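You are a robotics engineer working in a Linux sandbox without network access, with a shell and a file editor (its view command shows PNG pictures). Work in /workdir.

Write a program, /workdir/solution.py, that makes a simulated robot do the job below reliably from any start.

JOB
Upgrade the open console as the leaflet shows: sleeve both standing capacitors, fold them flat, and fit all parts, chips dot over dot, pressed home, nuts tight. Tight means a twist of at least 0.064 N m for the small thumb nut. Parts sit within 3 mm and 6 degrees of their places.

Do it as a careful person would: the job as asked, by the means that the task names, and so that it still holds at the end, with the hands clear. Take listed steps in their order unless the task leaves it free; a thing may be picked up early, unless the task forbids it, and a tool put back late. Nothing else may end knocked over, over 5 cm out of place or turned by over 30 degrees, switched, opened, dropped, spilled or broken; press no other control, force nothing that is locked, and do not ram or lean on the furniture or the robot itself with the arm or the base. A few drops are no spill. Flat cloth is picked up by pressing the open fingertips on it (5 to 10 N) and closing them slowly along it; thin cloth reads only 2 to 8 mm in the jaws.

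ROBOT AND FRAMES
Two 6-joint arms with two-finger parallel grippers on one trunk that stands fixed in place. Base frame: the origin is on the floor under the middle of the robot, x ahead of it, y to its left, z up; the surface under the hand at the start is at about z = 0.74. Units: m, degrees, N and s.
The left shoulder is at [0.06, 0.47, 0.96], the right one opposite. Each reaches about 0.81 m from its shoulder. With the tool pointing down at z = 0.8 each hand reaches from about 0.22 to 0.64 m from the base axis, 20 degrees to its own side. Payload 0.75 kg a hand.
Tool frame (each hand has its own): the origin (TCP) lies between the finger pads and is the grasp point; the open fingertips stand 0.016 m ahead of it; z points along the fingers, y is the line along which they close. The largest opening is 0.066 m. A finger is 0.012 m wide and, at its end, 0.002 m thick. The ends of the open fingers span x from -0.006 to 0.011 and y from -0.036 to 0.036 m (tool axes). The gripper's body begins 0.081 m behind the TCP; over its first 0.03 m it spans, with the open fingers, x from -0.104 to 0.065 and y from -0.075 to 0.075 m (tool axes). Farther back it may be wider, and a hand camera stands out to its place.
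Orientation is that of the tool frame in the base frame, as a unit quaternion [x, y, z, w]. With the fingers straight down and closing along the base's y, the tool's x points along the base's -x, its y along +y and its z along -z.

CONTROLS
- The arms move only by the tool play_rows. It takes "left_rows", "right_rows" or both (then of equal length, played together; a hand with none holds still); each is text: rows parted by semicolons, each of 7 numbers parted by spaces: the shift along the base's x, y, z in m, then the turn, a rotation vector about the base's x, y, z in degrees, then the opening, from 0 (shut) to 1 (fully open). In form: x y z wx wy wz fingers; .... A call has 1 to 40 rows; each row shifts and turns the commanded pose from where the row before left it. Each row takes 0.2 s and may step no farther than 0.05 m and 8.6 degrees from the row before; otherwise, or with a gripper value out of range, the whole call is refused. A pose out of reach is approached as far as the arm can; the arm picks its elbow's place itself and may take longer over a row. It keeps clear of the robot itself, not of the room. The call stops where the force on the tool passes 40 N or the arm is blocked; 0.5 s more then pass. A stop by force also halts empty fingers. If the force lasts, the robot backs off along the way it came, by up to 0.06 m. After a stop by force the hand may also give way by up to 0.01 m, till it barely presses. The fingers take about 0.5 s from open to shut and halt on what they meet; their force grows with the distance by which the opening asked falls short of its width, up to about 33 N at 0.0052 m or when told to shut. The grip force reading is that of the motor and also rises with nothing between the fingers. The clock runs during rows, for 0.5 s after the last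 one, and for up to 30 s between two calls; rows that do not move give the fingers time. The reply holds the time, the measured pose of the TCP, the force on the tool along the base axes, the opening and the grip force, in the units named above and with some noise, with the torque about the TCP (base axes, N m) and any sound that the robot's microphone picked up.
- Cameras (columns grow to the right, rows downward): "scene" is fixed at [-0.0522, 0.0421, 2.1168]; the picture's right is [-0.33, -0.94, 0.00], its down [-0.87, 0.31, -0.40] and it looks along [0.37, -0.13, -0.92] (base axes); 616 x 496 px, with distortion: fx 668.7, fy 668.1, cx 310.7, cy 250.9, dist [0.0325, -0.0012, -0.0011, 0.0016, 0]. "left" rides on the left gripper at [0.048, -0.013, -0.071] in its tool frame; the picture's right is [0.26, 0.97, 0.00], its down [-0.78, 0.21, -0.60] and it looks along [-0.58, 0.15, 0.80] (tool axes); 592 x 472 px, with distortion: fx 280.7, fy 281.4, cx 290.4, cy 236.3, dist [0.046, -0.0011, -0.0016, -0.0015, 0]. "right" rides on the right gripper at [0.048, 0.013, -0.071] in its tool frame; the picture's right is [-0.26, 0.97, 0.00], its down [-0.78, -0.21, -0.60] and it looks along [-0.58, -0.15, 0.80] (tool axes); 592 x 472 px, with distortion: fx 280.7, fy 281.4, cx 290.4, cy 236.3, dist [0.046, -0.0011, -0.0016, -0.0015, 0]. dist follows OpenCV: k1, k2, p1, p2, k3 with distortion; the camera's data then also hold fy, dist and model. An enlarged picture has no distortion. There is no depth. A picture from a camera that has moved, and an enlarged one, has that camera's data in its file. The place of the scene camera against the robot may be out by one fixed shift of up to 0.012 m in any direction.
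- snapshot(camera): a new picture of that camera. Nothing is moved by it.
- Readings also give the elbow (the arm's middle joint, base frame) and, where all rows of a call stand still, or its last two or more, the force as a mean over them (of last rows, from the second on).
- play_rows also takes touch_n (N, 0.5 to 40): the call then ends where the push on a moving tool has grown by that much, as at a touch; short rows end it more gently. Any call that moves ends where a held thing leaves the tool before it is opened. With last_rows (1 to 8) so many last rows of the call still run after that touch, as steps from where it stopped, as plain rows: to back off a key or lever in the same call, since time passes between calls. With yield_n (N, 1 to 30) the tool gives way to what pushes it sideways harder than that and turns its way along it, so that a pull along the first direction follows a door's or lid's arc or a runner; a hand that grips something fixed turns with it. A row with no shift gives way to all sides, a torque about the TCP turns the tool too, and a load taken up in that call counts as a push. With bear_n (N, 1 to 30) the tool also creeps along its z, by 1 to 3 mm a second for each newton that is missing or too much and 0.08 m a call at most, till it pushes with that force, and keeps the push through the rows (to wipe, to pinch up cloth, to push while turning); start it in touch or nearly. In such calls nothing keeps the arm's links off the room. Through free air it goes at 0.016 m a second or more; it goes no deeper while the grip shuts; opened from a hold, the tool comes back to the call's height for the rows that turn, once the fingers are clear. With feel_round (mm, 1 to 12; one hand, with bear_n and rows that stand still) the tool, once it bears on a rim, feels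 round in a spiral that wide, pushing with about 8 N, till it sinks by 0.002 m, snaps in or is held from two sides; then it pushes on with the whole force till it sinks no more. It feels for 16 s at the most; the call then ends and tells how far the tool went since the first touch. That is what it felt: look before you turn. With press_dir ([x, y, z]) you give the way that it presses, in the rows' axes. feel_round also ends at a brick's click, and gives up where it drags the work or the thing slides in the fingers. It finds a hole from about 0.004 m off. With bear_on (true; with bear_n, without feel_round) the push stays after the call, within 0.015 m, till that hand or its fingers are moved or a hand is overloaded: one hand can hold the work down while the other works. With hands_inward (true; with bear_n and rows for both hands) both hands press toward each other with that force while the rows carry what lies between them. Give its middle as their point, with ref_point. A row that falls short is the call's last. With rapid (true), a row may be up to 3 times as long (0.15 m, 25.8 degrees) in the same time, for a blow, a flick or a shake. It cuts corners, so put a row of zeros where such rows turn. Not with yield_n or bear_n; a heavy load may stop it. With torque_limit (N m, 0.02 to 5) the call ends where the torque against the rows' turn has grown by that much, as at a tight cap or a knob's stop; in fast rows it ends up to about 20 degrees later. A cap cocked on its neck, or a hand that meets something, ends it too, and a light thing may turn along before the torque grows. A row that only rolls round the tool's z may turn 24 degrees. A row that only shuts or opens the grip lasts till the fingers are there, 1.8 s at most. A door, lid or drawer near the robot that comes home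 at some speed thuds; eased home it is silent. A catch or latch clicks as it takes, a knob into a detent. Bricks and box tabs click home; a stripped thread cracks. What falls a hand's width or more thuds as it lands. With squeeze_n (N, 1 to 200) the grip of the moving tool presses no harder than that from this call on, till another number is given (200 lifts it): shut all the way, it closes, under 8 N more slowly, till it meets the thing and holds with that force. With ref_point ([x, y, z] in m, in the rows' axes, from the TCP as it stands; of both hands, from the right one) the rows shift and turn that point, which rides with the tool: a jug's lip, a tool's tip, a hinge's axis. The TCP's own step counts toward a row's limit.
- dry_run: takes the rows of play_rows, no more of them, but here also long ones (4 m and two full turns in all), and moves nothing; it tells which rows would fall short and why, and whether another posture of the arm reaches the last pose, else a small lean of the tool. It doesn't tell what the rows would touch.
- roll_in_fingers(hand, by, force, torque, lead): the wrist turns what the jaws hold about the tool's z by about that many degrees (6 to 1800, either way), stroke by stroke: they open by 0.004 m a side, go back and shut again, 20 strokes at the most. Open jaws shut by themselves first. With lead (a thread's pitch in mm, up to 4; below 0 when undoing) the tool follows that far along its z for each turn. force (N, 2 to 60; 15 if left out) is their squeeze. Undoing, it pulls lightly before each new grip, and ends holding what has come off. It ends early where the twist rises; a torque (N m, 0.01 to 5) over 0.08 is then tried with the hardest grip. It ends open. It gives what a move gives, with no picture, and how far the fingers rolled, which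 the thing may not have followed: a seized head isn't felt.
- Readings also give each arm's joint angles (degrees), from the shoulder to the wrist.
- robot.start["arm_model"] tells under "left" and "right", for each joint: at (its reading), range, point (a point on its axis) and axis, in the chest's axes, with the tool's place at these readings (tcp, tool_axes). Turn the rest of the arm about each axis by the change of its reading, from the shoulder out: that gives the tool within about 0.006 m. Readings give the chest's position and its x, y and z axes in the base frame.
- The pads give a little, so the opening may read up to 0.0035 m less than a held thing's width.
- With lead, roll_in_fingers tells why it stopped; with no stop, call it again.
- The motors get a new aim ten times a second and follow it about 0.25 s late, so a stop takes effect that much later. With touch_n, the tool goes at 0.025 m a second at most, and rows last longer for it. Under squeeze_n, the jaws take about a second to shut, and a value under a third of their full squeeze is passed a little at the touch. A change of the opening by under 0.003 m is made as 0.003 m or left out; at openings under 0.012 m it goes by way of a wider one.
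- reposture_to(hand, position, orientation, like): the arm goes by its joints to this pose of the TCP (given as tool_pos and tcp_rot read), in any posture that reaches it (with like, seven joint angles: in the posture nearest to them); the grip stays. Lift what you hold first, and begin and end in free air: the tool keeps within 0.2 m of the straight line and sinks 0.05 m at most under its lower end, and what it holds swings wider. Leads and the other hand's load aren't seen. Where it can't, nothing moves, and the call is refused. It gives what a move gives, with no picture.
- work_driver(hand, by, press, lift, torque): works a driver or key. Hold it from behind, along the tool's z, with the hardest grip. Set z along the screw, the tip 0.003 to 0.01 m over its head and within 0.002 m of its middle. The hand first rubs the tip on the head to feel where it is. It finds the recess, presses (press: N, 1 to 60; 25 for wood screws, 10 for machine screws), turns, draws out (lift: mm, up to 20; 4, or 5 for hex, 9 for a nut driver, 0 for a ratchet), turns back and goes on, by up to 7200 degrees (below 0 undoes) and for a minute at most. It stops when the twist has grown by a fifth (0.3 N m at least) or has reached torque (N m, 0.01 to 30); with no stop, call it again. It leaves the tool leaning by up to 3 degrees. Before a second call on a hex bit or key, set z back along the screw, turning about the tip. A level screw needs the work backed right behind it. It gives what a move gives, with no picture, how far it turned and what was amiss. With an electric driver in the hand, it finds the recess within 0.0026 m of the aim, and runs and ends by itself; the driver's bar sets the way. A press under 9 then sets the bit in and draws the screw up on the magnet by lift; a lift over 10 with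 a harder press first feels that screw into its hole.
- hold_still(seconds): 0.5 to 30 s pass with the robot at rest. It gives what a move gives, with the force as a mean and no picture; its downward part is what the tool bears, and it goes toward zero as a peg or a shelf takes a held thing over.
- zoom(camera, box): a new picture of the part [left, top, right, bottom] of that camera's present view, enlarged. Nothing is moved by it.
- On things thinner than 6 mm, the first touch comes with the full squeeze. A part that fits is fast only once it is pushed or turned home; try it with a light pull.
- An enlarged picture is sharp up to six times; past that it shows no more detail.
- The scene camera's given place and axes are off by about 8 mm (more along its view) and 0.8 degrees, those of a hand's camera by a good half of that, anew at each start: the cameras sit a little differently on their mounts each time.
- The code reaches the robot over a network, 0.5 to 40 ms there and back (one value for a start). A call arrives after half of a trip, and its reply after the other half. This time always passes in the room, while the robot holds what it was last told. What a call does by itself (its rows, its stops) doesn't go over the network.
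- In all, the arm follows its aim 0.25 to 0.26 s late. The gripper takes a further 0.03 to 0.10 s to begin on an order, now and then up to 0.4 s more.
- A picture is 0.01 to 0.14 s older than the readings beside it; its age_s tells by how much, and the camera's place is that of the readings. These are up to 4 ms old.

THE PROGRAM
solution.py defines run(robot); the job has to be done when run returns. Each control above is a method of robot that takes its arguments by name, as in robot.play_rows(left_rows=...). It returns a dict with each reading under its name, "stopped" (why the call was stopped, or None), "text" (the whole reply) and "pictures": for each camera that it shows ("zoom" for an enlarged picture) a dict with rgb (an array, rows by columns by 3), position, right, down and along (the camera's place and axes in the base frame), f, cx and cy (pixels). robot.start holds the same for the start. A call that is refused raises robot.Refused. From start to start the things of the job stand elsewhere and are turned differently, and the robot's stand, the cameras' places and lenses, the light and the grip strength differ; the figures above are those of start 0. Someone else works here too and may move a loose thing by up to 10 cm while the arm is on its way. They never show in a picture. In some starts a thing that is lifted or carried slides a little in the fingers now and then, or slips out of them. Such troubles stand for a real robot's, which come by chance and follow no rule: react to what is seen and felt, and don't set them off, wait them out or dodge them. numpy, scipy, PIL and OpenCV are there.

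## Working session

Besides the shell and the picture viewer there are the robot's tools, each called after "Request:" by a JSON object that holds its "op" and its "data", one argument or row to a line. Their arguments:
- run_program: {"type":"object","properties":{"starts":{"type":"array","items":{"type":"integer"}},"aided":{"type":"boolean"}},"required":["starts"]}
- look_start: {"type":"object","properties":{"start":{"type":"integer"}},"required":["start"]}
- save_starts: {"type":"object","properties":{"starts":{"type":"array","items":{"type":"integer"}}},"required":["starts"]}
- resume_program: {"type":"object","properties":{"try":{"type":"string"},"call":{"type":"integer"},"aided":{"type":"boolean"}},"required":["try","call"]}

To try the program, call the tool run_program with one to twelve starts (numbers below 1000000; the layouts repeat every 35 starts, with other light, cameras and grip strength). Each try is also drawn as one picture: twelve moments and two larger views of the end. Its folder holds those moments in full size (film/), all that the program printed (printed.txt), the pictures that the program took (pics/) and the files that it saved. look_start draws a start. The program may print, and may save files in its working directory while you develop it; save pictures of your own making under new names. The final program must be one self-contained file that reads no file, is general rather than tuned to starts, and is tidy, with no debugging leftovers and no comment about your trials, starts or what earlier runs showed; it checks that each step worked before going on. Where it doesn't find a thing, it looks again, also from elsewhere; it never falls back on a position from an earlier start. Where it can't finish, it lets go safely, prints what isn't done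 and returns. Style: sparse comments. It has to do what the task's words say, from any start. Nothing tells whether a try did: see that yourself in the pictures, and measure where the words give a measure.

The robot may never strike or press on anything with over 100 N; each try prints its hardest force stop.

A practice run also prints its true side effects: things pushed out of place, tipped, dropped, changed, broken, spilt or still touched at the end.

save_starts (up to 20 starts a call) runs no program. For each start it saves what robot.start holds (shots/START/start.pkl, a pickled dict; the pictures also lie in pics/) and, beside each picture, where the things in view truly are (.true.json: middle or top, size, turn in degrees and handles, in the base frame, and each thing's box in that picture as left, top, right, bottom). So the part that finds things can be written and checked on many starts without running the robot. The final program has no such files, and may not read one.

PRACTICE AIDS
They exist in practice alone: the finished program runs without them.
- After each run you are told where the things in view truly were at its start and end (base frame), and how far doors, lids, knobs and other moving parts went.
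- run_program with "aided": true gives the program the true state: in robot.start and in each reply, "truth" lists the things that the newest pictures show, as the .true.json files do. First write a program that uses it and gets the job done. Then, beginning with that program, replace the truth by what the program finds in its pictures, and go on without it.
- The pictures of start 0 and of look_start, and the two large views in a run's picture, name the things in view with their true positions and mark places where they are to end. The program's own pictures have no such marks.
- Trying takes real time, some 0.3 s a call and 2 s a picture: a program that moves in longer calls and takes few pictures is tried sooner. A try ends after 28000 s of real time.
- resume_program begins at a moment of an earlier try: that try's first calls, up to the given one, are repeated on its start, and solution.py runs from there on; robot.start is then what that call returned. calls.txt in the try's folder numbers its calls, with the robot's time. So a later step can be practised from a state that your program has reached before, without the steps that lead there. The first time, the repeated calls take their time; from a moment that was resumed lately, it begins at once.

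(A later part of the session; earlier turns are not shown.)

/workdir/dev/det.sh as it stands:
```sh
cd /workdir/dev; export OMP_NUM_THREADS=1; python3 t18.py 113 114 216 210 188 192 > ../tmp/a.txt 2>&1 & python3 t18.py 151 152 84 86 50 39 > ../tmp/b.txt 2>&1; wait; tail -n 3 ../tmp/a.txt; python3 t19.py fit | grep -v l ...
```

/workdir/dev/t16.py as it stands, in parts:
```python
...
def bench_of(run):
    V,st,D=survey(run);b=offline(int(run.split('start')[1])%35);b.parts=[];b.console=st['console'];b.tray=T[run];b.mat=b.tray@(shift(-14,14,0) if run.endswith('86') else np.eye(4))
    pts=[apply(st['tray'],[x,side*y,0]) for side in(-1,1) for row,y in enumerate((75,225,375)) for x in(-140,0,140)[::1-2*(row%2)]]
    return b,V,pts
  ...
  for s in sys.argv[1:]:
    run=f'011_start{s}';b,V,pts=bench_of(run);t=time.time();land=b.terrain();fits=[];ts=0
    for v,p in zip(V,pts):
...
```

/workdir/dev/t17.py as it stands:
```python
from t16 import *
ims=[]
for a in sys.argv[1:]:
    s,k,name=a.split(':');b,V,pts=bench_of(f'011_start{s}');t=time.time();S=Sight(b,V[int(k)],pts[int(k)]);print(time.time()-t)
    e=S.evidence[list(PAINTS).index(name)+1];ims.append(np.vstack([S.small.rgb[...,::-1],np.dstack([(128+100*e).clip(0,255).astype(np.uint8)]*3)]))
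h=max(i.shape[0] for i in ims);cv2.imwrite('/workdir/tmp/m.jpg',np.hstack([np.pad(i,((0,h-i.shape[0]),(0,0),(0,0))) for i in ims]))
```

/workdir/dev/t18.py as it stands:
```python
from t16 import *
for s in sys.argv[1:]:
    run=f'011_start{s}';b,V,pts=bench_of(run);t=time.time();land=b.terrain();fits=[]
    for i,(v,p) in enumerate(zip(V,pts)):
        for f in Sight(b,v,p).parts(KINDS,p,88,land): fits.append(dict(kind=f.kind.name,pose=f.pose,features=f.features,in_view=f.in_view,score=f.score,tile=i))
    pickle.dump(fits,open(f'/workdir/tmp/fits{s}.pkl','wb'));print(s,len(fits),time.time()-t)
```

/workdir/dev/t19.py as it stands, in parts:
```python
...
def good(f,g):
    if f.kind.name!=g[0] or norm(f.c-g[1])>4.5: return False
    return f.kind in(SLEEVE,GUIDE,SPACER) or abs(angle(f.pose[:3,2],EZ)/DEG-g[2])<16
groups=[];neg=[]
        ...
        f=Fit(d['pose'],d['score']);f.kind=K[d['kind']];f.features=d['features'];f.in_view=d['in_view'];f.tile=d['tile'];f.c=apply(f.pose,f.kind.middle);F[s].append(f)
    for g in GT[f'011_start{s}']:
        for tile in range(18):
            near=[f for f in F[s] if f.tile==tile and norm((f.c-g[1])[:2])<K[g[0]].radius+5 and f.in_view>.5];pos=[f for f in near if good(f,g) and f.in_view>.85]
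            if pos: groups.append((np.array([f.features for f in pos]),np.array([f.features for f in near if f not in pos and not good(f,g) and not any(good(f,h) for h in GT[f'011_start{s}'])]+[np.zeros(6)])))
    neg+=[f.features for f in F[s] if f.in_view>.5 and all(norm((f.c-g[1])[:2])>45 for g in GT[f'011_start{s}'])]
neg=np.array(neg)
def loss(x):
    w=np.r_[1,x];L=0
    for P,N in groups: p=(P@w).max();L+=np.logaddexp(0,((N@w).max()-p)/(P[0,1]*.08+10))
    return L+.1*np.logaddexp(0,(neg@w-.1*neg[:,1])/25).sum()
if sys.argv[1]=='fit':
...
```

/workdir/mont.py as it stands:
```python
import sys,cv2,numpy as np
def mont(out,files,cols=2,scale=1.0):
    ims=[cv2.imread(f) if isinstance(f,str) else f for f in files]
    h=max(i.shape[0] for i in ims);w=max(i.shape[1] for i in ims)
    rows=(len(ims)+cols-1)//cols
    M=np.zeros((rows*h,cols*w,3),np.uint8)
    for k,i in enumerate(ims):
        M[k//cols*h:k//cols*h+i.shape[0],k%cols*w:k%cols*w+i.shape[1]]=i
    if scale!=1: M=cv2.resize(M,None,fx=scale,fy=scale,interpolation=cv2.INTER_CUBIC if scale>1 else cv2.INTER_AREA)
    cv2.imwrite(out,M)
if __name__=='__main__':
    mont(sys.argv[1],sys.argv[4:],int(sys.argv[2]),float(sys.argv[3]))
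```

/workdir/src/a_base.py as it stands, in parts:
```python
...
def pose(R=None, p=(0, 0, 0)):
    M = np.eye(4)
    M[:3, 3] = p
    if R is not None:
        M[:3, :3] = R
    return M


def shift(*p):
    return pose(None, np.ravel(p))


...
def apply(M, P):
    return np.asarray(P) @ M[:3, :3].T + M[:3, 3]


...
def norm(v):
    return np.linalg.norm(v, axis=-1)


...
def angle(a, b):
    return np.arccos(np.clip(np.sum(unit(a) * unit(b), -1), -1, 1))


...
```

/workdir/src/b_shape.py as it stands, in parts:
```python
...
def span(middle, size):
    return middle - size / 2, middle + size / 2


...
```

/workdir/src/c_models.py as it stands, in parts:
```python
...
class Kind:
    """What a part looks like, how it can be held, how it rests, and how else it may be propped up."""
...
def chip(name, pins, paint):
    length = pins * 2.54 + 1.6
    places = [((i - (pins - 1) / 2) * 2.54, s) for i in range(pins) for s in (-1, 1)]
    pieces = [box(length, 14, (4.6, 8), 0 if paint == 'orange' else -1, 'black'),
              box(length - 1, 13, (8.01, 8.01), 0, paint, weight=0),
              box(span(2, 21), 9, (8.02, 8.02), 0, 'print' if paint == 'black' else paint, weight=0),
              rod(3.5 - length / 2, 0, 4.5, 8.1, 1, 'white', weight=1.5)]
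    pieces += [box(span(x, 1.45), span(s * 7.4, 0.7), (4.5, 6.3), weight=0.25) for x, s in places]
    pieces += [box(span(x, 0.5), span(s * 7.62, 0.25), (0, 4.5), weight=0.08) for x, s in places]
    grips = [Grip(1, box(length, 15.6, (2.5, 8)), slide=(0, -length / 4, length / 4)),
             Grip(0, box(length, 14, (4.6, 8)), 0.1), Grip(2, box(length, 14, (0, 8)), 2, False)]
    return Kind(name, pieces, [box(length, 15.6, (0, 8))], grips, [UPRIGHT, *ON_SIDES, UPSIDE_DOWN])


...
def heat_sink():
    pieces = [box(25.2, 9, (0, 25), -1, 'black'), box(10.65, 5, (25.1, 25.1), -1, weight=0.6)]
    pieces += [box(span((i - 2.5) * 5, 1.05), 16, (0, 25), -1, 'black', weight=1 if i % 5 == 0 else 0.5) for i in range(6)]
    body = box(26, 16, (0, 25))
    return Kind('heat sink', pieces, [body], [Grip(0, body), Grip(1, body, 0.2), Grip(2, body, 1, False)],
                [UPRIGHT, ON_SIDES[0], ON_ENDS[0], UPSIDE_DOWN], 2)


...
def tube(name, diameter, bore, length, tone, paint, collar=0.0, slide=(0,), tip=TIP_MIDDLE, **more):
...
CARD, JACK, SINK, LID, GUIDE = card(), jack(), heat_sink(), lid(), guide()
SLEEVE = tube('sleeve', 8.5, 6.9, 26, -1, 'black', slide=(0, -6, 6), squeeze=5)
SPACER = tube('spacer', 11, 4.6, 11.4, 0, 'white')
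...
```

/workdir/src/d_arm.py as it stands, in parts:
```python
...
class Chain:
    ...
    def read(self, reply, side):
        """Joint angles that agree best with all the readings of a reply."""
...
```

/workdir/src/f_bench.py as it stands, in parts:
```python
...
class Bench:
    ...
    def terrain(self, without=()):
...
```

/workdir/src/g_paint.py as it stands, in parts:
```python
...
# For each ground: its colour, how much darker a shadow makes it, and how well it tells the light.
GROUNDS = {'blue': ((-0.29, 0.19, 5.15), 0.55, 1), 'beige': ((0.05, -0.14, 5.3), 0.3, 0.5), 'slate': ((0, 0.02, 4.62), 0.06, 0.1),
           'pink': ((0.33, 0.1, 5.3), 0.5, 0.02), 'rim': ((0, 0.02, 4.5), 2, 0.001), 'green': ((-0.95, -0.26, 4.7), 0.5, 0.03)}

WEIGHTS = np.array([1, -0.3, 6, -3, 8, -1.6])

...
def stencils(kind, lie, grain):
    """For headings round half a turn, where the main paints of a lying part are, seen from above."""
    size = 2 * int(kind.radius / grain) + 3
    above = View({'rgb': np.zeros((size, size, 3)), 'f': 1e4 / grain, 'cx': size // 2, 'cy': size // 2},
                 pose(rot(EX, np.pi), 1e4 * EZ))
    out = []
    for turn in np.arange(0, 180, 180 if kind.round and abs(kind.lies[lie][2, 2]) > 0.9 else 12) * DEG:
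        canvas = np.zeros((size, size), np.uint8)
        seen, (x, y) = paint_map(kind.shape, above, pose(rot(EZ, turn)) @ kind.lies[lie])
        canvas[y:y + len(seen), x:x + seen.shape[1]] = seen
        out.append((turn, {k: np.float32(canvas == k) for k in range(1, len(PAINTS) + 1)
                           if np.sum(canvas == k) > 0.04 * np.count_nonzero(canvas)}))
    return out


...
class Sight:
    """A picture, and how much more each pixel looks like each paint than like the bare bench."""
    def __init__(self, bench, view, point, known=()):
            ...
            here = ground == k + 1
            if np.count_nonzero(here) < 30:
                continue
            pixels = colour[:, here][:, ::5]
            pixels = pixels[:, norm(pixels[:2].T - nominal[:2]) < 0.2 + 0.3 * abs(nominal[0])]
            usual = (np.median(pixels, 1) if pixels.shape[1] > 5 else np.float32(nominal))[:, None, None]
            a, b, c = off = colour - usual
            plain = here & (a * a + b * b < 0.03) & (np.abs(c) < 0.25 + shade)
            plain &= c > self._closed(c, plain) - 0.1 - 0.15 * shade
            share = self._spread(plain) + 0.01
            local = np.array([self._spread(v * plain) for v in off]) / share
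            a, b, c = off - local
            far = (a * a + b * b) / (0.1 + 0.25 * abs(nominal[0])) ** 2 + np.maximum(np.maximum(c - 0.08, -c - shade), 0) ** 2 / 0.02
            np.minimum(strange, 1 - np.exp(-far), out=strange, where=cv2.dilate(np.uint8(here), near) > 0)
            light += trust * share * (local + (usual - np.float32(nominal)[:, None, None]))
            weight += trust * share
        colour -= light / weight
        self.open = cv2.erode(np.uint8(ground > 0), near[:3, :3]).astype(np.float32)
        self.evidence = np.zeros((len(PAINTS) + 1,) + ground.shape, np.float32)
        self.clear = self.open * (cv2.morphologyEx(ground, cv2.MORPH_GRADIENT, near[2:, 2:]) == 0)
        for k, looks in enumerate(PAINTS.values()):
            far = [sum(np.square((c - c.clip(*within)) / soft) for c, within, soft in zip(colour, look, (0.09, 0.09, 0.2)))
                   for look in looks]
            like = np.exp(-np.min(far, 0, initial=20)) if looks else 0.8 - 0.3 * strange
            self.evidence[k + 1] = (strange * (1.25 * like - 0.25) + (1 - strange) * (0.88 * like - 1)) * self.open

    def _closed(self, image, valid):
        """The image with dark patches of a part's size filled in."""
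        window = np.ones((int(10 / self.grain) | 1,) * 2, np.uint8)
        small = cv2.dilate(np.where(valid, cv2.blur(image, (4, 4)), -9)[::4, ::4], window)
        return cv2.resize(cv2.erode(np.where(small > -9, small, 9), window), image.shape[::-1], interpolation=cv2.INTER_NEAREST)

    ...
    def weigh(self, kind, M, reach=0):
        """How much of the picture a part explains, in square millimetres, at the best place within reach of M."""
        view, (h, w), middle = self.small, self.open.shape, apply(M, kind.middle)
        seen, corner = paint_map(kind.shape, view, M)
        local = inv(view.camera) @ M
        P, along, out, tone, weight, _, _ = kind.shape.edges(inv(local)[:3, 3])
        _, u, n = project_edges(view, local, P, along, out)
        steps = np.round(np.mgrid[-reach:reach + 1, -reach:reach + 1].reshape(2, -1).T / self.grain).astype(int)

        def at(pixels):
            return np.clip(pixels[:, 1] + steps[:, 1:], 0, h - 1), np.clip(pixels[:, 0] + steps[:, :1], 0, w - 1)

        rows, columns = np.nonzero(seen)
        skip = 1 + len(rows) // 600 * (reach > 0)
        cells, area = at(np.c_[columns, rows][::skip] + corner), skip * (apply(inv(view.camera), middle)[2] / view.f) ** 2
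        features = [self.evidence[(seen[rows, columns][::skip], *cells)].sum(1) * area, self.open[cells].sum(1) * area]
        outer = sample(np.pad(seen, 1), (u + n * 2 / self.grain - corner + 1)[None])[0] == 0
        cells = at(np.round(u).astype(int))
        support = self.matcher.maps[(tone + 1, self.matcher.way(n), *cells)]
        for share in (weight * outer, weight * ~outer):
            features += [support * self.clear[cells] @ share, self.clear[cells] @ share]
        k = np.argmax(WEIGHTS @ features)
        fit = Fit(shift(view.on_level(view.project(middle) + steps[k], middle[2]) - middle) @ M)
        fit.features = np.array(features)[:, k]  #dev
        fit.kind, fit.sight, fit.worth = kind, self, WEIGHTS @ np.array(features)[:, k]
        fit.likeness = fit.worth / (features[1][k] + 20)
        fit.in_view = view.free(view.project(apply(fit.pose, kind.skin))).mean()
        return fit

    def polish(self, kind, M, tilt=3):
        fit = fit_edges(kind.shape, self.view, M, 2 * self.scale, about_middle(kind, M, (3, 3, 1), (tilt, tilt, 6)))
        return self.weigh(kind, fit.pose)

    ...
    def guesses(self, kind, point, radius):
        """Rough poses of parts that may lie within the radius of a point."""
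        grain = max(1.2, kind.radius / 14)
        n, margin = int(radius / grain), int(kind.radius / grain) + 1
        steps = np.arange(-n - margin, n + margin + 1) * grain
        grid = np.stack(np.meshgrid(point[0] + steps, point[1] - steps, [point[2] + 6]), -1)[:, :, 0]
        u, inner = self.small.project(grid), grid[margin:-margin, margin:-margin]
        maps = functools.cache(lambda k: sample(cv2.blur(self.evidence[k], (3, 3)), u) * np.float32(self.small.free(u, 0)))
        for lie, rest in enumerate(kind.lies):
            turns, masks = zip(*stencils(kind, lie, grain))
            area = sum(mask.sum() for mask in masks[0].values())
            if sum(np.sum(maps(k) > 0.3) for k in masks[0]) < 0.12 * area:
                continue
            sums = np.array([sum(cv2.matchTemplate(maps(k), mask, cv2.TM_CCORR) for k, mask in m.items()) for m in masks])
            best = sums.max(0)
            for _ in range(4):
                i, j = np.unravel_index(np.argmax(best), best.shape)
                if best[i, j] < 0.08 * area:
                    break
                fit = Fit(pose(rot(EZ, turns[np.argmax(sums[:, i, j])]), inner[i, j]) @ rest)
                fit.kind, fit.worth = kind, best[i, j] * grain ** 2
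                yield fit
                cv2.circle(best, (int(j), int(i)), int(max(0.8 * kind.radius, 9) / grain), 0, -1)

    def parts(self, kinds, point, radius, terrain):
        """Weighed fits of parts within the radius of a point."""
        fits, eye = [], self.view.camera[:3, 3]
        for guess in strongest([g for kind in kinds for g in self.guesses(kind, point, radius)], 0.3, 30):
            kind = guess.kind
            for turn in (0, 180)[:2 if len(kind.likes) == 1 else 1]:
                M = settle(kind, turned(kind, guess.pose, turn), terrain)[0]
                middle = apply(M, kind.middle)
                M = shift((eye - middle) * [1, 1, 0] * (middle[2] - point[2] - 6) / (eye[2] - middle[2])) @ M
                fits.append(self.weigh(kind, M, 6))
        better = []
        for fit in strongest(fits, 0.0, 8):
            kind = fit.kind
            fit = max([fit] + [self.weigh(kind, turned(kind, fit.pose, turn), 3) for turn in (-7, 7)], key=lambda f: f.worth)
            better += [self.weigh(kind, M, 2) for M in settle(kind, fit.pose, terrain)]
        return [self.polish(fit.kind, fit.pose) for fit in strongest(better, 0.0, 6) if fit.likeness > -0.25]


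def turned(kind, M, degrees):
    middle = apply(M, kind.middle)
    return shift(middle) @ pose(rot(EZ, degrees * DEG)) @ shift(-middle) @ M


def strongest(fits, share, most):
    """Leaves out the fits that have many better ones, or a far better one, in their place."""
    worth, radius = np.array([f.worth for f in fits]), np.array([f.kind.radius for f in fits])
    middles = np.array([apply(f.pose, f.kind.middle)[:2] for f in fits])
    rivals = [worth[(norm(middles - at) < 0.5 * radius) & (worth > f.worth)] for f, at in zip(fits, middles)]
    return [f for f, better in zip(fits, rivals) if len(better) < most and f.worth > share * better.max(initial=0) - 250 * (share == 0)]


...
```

View /workdir/tmp/m.jpg

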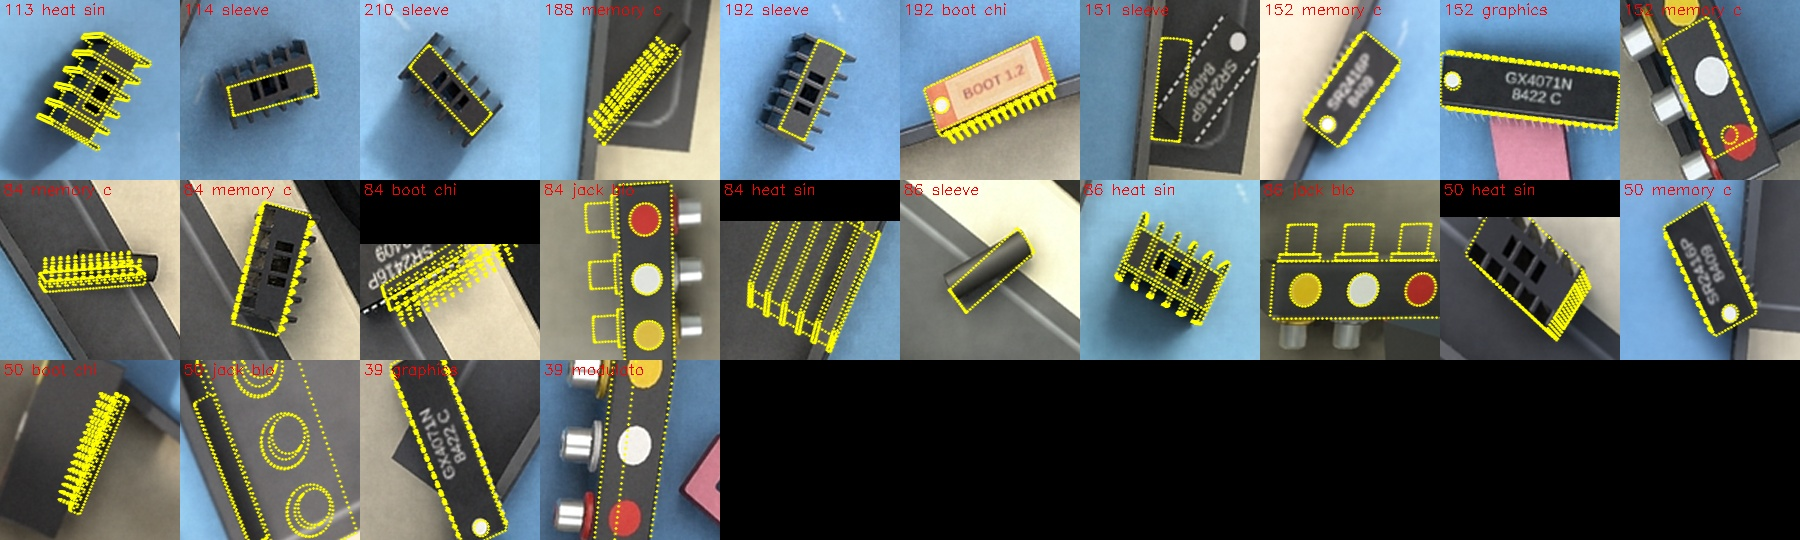

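```bash
cd /workdir; python3 - <<'E'
s=open('src/c_models.py').read()
s=s.replace("""    pieces += [box(span((i - 2.5) * 5, 1.05), 16, (0, 25), -1, 'black', weight=1 if i % 5 == 0 else 0.5) for i in range(6)]
""","""    pieces += [box(span((i - 2.5) * 5, 1.05), span(y, 3.5), (0, 25), -1, 'black', weight=0.5 if i % 5 == 0 else 0.15)
               for i in range(6) for y in (-6.25, 6.25)]
""")
s=s.replace("""              rod(3.5 - length / 2, 0, 4.5, 8.1, 1, 'white', weight=1.5)]
""","""              rod(3.5 - length / 2, 0, 4.5, 8.1, 1, 'white', weight=1.5)]
    pieces += [box(length - 2, span(s * 7.4, 0.8), (6.3, 6.3), 0, 'print', weight=0) for s in (-1, 1)]
""")
s=s.replace("SLEEVE = tube('sleeve', 8.5, 6.9, 26, -1,","SLEEVE = tube('sleeve', 8.5, 6.9, 26, 0,")
s=s.replace("Kind('heat sink', pieces, [body]","Kind('heat sink', pieces, [body]")
open('src/c_models.py','w').write(s)
s=open('src/g_paint.py').read()
s=s.replace("""def turned(kind, M, degrees):
    middle = apply(M, kind.middle)""","""def turned(kind, M, degrees):
    middle = apply(M, kind.hull[0].middle)""")
s=s.replace("""        self.clear = self.open""","""        self.dim = cv2.blur(np.float32(ground == 1 + list(GROUNDS).index('slate')), (3, 3))
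        self.clear = self.open""")
s=s.replace("""        features = [self.evidence[(seen[rows, columns][::skip], *cells)].sum(1) * area, self.open[cells].sum(1) * area]
""","""        paint, dim = self.evidence[(seen[rows, columns][::skip], *cells)], self.dim[cells]
        features = [v.sum(1) * area for v in (paint, self.open[cells], paint * dim, self.open[cells] * dim)]
""")
s=s.replace("""        for share in (weight * outer, weight * ~outer):
            features += [support * self.clear[cells] @ share, self.clear[cells] @ share]
""","""        clear = self.clear[cells]
        for counted, share in ((clear, outer), (clear * self.dim[cells], outer), (clear, ~outer)):
            features += [support * counted @ (weight * share), counted @ (weight * share)]
""")
s=s.replace("WEIGHTS = np.array([1, -0.3, 6, -3, 8, -1.6])","WEIGHTS = np.array([1, -0.3, -0.3, 0.25, 6, -3, 3, 0.5, 8, -1.4])")
s=s.replace("if best[i, j] < 0.08 * area:","if best[i, j] < 0.03 * area:")
s=s.replace("> 0.04 * np.count_nonzero(canvas)","> 0.025 * np.count_nonzero(canvas)")
open('src/g_paint.py','w').write(s)
s=open('dev/t19.py').read()
s=s.replace("np.zeros(6)","np.zeros(len(WEIGHTS))").replace("    return L+.1*np.logaddexp(0,(neg@w-.1*neg[:,1])/25).sum()","    return L+.1*np.logaddexp(0,(neg@w-.1*neg[:,1])/25).sum()+((w-WEIGHTS)**2/(.15+.3*np.abs(WEIGHTS))**2).sum()*.7")
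s=s.replace("abs(angle(f.pose[:3,2],EZ)/DEG-g[2])<16","abs(angle(f.pose[:3,2],EZ)/DEG-g[2])<30").replace("norm(f.c-g[1])>4.5","norm((f.c-g[1])[:2])>(2.5 if f.kind is SLEEVE else 4)")
open('dev/t19.py','w').write(s)
E
bash dev/det.sh
```

```text
210 509 88.52182388305664
188 338 56.99162793159485
192 305 54.4732940196991
222 2119 464.78511761679493 69.29957842188307 [ 1.   -0.49 -0.36 -0.01  6.29 -4.52  1.31  0.27 12.27 -1.99]
113 MISS heat sink 0 [('heat ', 54, 1, 1, 1.0), ('heat ', 54, 1, 1, 1.0)]
114 MISS heat sink 0 [('heat ', 2, 2, 1, 1.0), ('heat ', 2, 2, 1, 1.0)]
216 MISS sleeve 90 [('memor', 43, 90, 11, 1.0), ('sleev', 29, 90, 2, 1.0)]
216 MISS heat sink 0 [('sleev', 84, 89, 8, 1.0), ('heat ', 81, 1, 3, 1.0)]
216 MISS graphics chip 180 [('graph', 301, 3, 2, 1.0), ('graph', 289, 180, 2, 1.0)]
216 MISS jack block 0 [('memor', -55, 1, 10, 1.0)]
216   extra heat sink 71 0.11
210 MISS heat sink 0 [('sleev', 29, 90, 8, 1.0), ('heat ', -88, 1, 2, 1.0)]
210   extra heat sink 71 0.18
188 MISS sleeve 90 [('memor', -180, 84, 4, 1.0)]
188   extra boot chip 296 0.45
192 MISS heat sink 0 [('sleev', 0, 90, 8, 1.0), ('heat ', -16, 1, 2, 1.0)]
192   extra spacer 267 1.89
192   extra boot chip 122 0.2
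151 MISS memory chip 0 [('heat ', -244, 89, 12, 1.0)]
152 MISS memory chip 23 [('sleev', -52, 90, 5, 1.0)]
152 MISS jack block 2 [('memor', -147, 1, 10, 1.0)]
84 MISS sleeve 90 [('memor', -165, 91, 11, 1.0)]
84 MISS heat sink 0 [('heat ', 126, 89, 2, 1.0)]
84 MISS memory chip 0 [('memor', -143, 90, 7, 0.8)]
86 MISS sleeve 90 [('heat ', 0, 90, 9, 1.0), ('sleev', -20, 90, 2, 1.0)]
86 MISS heat sink 0 [('heat ', 56, 90, 2, 1.0), ('heat ', -9, 1, 1, 1.0)]
50 MISS jack block 90 [('graph', -167, 95, 14, 1.0)]
39 MISS jack block 0 [('modul', -22, 92, 6, 1.0)]
39   extra thumb nut 94 0.49
```

View /workdir/tmp/m.jpg

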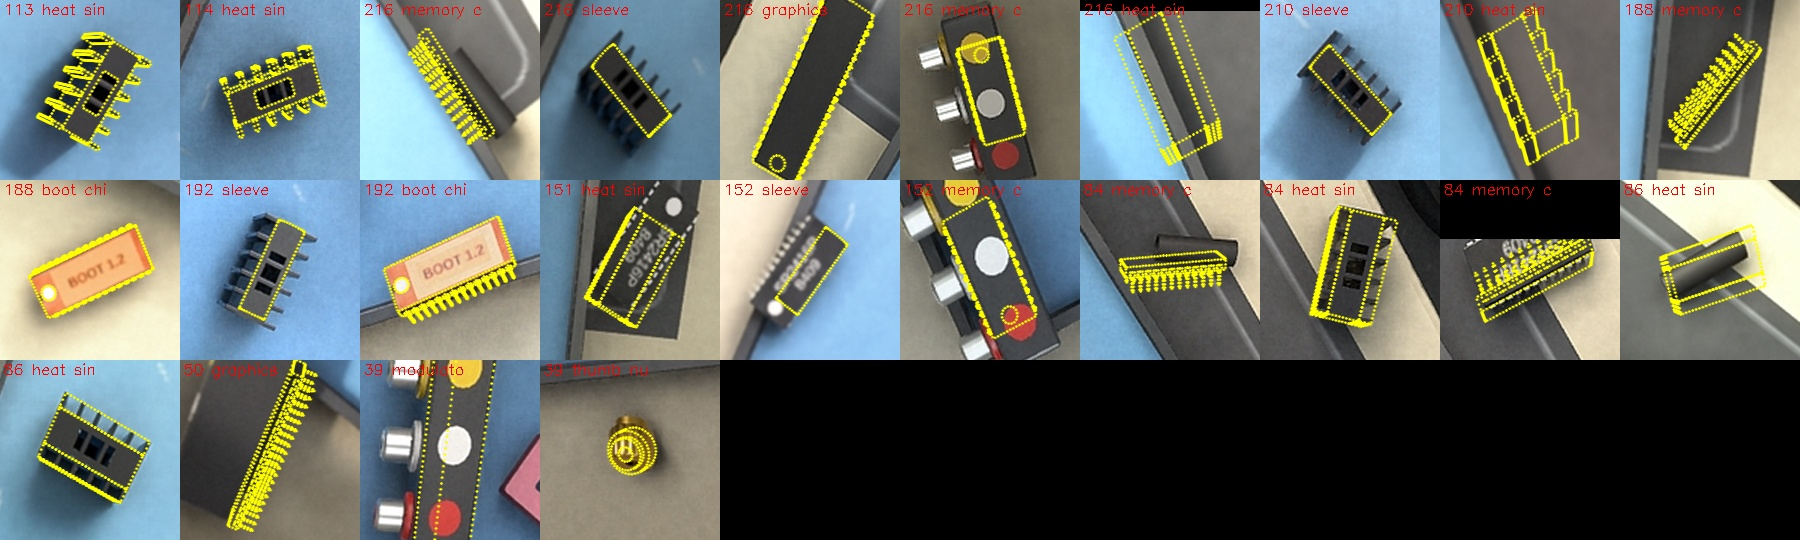

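```bash
cd /workdir/dev; cat > t20.py <<'E'
from t16 import *
import g_paint
K={k.name:k for k in KINDS}
for a in sys.argv[1:]:
    s,name=a.split(':');run=f'011_start{s}';b,V,pts=bench_of(run);land=b.terrain()
    for g in [g for g in GT[run] if g[0].startswith(name)]:
        k=K[g[0]];i=np.argmin([norm((p-g[1])[:2]) for p in pts]);S=Sight(b,V[i],pts[i])
        lies=[l for l in k.lies if abs(angle(l[:3,2],EZ)/DEG-g[2])<30]
        c=[S.weigh(k,shift(g[1]-apply(M,k.middle))@M,2) for l in lies for y in range(0,360,6) for M in[pose(rot(EZ,y*DEG))@l]]
        f=max(c,key=lambda f:f.worth);p=S.polish(k,f.pose)
        print(s,g[0],'true',round(f.worth),round(p.worth),p.features.round(),apply(p.pose,k.middle)-g[1])
        G=[x for kind in KINDS for x in S.guesses(kind,pts[i],88)];near=lambda L:sorted([x for x in L if norm((apply(x.pose,x.kind.middle)-g[1])[:2])<14],key=lambda x:-x.worth)
        d=lambda x:(x.kind.name[:4],round(x.worth),round(angle(x.pose[:3,2],EZ)/DEG),round(norm((apply(x.pose,x.kind.middle)-g[1])[:2])),round(min(angle(x.pose[:3,j],s*p.pose[:3,j]) for s in(1,-1) for j in [2 if k is SLEEVE else 0])/DEG))
        N=near(G);print('   guesses',len(N),[d(x) for x in N[:2]],'own',[(N.index(x),d(x)) for x in N if x.kind is k])
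E
OMP_NUM_THREADS=1 python3 t20.py 39:jack 216:jack 50:jack 188:sleeve 84:sleeve 151:memory 114:heat 192:heat 152:memory
```

```text
39 jack block true 1186 1294 [ 754. 1654.    0.    0.   99.  162.    0.    0.  149.  186.] [-0.81  0.05 -0.5 ]
   guesses 36 [('grap', 500, 0, 8, 89), ('modu', 457, 0, 4, 5)] own [(10, ('jack', 140, 180, 13, 5)), (25, ('jack', 64, 0, 12, 5))]
216 jack block true 792 991 [ 688. 1367.    0.    0.   87.  167.    0.    0.  112.  147.] [-0.76 -0.86 -0.64]
   guesses 52 [('grap', 580, 0, 4, 90), ('modu', 444, 0, 4, 6)] own [(6, ('jack', 318, 180, 7, 6)), (23, ('jack', 160, 0, 7, 6)), (30, ('jack', 124, 90, 3, 88)), (37, ('jack', 101, 39, 3, 41)), (38, ('jack', 95, 105, 5, 73))]
50 jack block true 24 105 [ 437. 1644.    0.    0.   65.  108.    0.    0.   20.   45.] [ 0.56  1.09 -0.48]
   guesses 32 [('grap', 564, 0, 8, 87), ('jack', 476, 180, 4, 83)] own [(1, ('jack', 476, 180, 4, 83)), (3, ('jack', 443, 105, 1, 23)), (5, ('jack', 271, 90, 3, 9)), (9, ('jack', 220, 39, 3, 59))]
188 sleeve true 211 274 [123. 240. 123. 240.  43.  74.  43.  74.   0.   0.] [-0.37 -1.19 -0.03]
   guesses 11 [('grap', 252, 0, 5, 89), ('jack', 248, 105, 4, 57)] own []
188 sleeve true 270 287 [223. 247.   0.   0.  62.  77.   0.   0.   0.   0.] [-0.23 -1.2  -0.05]
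   guesses 5 [('slee', 214, 90, 3, 4), ('memo', 129, 90, 3, 86)] own [(0, ('slee', 214, 90, 3, 4))]
84 sleeve true 282 305 [147. 225. 103. 158.  52.  71.  31.  48.   0.   0.] [0.26 0.8  0.05]
   guesses 7 [('heat', 178, 90, 2, 8), ('heat', 164, 90, 7, 82)] own []
84 sleeve true 272 314 [227. 284.   0.   0.  71.  85.   0.   0.   0.   0.] [ 1.6  -1.07  0.08]
   guesses 8 [('slee', 169, 90, 2, 0), ('memo', 94, 90, 2, 90)] own [(0, ('slee', 169, 90, 2, 0))]
151 memory chip true 362 323 [297. 538. 295. 527.  38. 119.  36. 115.  20.  36.] [-0.02  0.04 -0.15]
   guesses 29 [('grap', 272, 0, 4, 15), ('memo', 263, 0, 5, 27)] own [(1, ('memo', 263, 0, 5, 27)), (4, ('memo', 197, 180, 6, 27)), (12, ('memo', 109, 0, 13, 3)), (20, ('memo', 89, 90, 12, 39)), (21, ('memo', 87, 90, 8, 39)), (26, ('memo', 53, 90, 14, 9)), (27, ('memo', 53, 90, 10, 9))]
151 memory chip true 362 482 [383. 632.   0.   0.  80. 119.   0.   0.  29.  47.] [ 0.6  -0.81 -0.61]
   guesses 15 [('memo', 286, 0, 2, 2), ('memo', 184, 180, 2, 2)] own [(0, ('memo', 286, 0, 2, 2)), (1, ('memo', 184, 180, 2, 2)), (7, ('memo', 82, 90, 2, 2)), (8, ('memo', 80, 90, 2, 10))]
114 heat sink true 167 227 [239. 449.   0.   0.  78. 165.   0.   0.  32.  77.] [-0.47  0.18  0.07]
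   guesses 14 [('heat', 224, 0, 2, 3), ('heat', 224, 180, 2, 3)] own [(0, ('heat', 224, 0, 2, 3)), (1, ('heat', 224, 180, 2, 3)), (2, ('heat', 211, 90, 2, 89))]
192 heat sink true 186 209 [217. 498.   0.   0.  77. 158.   0.   0.  32.  75.] [-0.35  1.49 -0.09]
   guesses 12 [('slee', 217, 90, 2, 90), ('heat', 207, 0, 2, 4)] own [(1, ('heat', 207, 0, 2, 4)), (2, ('heat', 207, 180, 2, 4)), (3, ('heat', 182, 90, 2, 90))]
152 memory chip true 422 450 [370. 608.   0.   0.  83. 127.   0.   0.  27.  49.] [-0.36  0.14 -0.51]
   guesses 14 [('memo', 279, 0, 1, 6), ('memo', 190, 180, 1, 6)] own [(0, ('memo', 279, 0, 1, 6)), (1, ('memo', 190, 180, 1, 6)), (7, ('memo', 90, 90, 3, 6)), (8, ('memo', 88, 90, 7, 6))]
152 memory chip true 239 283 [251. 573.   0.   0.  57.  93.   0.   0.  25.  43.] [-0.51  0.03 -0.46]
   guesses 13 [('slee', 129, 90, 3, 90), ('memo', 108, 90, 6, 5)] own [(1, ('memo', 108, 90, 6, 5)), (2, ('memo', 105, 90, 2, 5)), (3, ('memo', 103, 180, 1, 5))]
```

```bash
cd /workdir; python3 - <<'E'
s=open('src/g_paint.py').read()
s=s.replace("""        small = cv2.dilate(np.where(valid, cv2.blur(image, (4, 4)), -9)[::4, ::4], window)
""","""        small = cv2.morphologyEx(np.where(valid, cv2.blur(image, (3, 3)), -9)[::4, ::4], cv2.MORPH_OPEN, window[:3, :3])
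        small = cv2.dilate(small, window)
""")
s=s.replace("""            plain &= c > self._closed(c, plain) - 0.1 - 0.15 * shade
""","""            plain &= np.abs(c - self._closed(c, plain) + 0.05) < 0.1 + 0.15 * shade
""")
s=s.replace("'slate': ((0, 0.02, 4.62), 0.06, 0.1)","'slate': ((0, 0.02, 4.62), 0.1, 0.1)")
s=s.replace("for _ in range(4):\n                i, j","for _ in range(6):\n                i, j")
s=s.replace("point, radius)], 0.3, 30):","point, radius)], 0.1, 36):")
s=s.replace("if best[i, j] < 0.03 * area:","if best[i, j] < 0.04 * area:")
s=s.replace("WEIGHTS = np.array([1, -0.3, -0.3, 0.25, 6, -3, 3, 0.5, 8, -1.4])","WEIGHTS = np.array([1, -0.3, -0.3, 0.15, 6, -3, 3, -0.5, 7, -1.4])")
s=s.replace("for fit in strongest(fits, 0.0, 8):","for fit in strongest(fits, 0.0, 10):").replace("- 250 * (share == 0)","- 300 * (share == 0)")
open('src/g_paint.py','w').write(s)
s=open('dev/t19.py').read()
s=s.replace(".sum()*.7",".sum()*2.5")
s=s.replace("    for g in GT[f'011_start{s}']:\n        for tile","    for g in GT[f'011_start{s}']:\n        for tile")
s=s.replace("neg=np.array(neg)","neg=np.array([n for n in neg if n@WEIGHTS<.55*n[1]])")
open('dev/t19.py','w').write(s)
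E
bash dev/det.sh; cd dev; python3 t17.py 188:11:black 151:9:black 84:9:black 216:10:black 86:9:black >/dev/null; cp ../tmp/m.jpg ../tmp/e.jpg;  python3 t19.py fit >/dev/null; cd ..; python3 mont.py tmp/m.png 1 0.85 tmp/m.jpg tmp/e.jpg
```

```text
Still running in the background as job /tmp/bash_jobs.1000/e2b0b0af26d3 (pid 5635).
```

View /workdir/tmp/m.png

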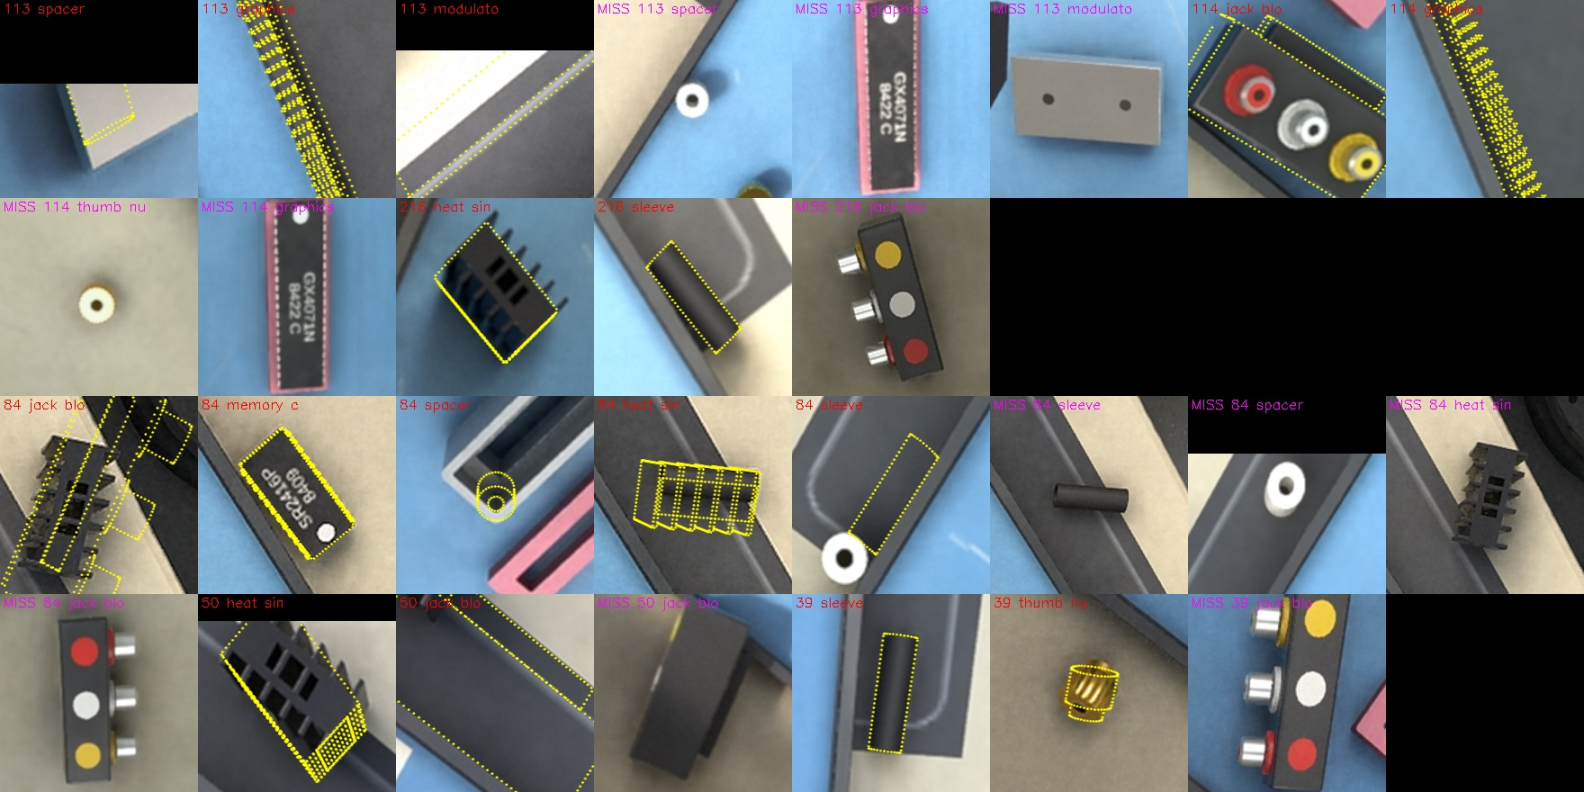

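```bash
cat /tmp/bash_jobs.1000/e2b0b0af26d3/stdout
```

```text
210 658 146.45113444328308
188 737 103.24486470222473
192 624 111.76569652557373
226 1883 237.75816937836308 63.357820342979814 [ 1.   -0.51 -0.32  0.1   5.77 -3.9   2.88 -0.51 10.04 -1.4 ]
114 MISS heat sink 0 [('heat ', 25, 2, 1, 1.0), ('heat ', 25, 2, 1, 1.0)]
216 MISS sleeve 90 [('memor', 90, 90, 11, 1.0), ('sleev', 79, 90, 2, 1.0)]
216 MISS heat sink 0 [('sleev', 101, 89, 8, 1.0), ('heat ', 86, 1, 3, 1.0)]
216 MISS graphics chip 180 [('graph', 345, 3, 2, 1.0), ('graph', 330, 180, 2, 1.0)]
216 MISS jack block 0 [('memor', -109, 1, 10, 1.0)]
216   extra heat sink 178 0.43
210 MISS heat sink 0 [('sleev', 48, 90, 8, 1.0), ('heat ', -45, 1, 2, 1.0)]
210   extra heat sink 80 0.19
188 MISS sleeve 90 [('sleev', 21, 90, 15, 1.0)]
188   extra boot chip 302 0.46
188   extra sleeve 72 0.35
192 MISS heat sink 0 [('sleev', 21, 90, 8, 1.0), ('heat ', 0, 1, 2, 1.0)]
192   extra spacer 247 1.74
192   extra boot chip 102 0.16
151 MISS memory chip 0 [('memor', -51, 91, 12, 1.0)]
151 MISS jack block 10 [('jack ', 199, 94, 4, 1.0)]
152 MISS jack block 2 [('space', -74, 2, 10, 1.0)]
84 MISS heat sink 0 [('heat ', 136, 89, 2, 1.0)]
84 MISS memory chip 0 [('boot ', -76, 89, 15, 0.7)]
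86 MISS sleeve 90 [('sleev', 11, 90, 2, 1.0), ('sleev', 11, 90, 2, 1.0)]
86 MISS heat sink 0 [('sleev', 71, 90, 8, 1.0), ('heat ', 23, 1, 1, 1.0)]
86 MISS graphics chip 0 [('graph', 26, 1, 1, 1.0), ('graph', 26, 1, 1, 1.0)]
86   extra graphics chip 41 0.13
50 MISS jack block 90 [('boot ', 71, 85, 9, 1.0)]
39 MISS graphics chip 16 [('graph', 77, 2, 7, 1.0), ('graph', 77, 2, 7, 1.0)]
39 MISS jack block 0 [('modul', 18, 92, 6, 1.0)]
39   extra thumb nut 106 0.55
```

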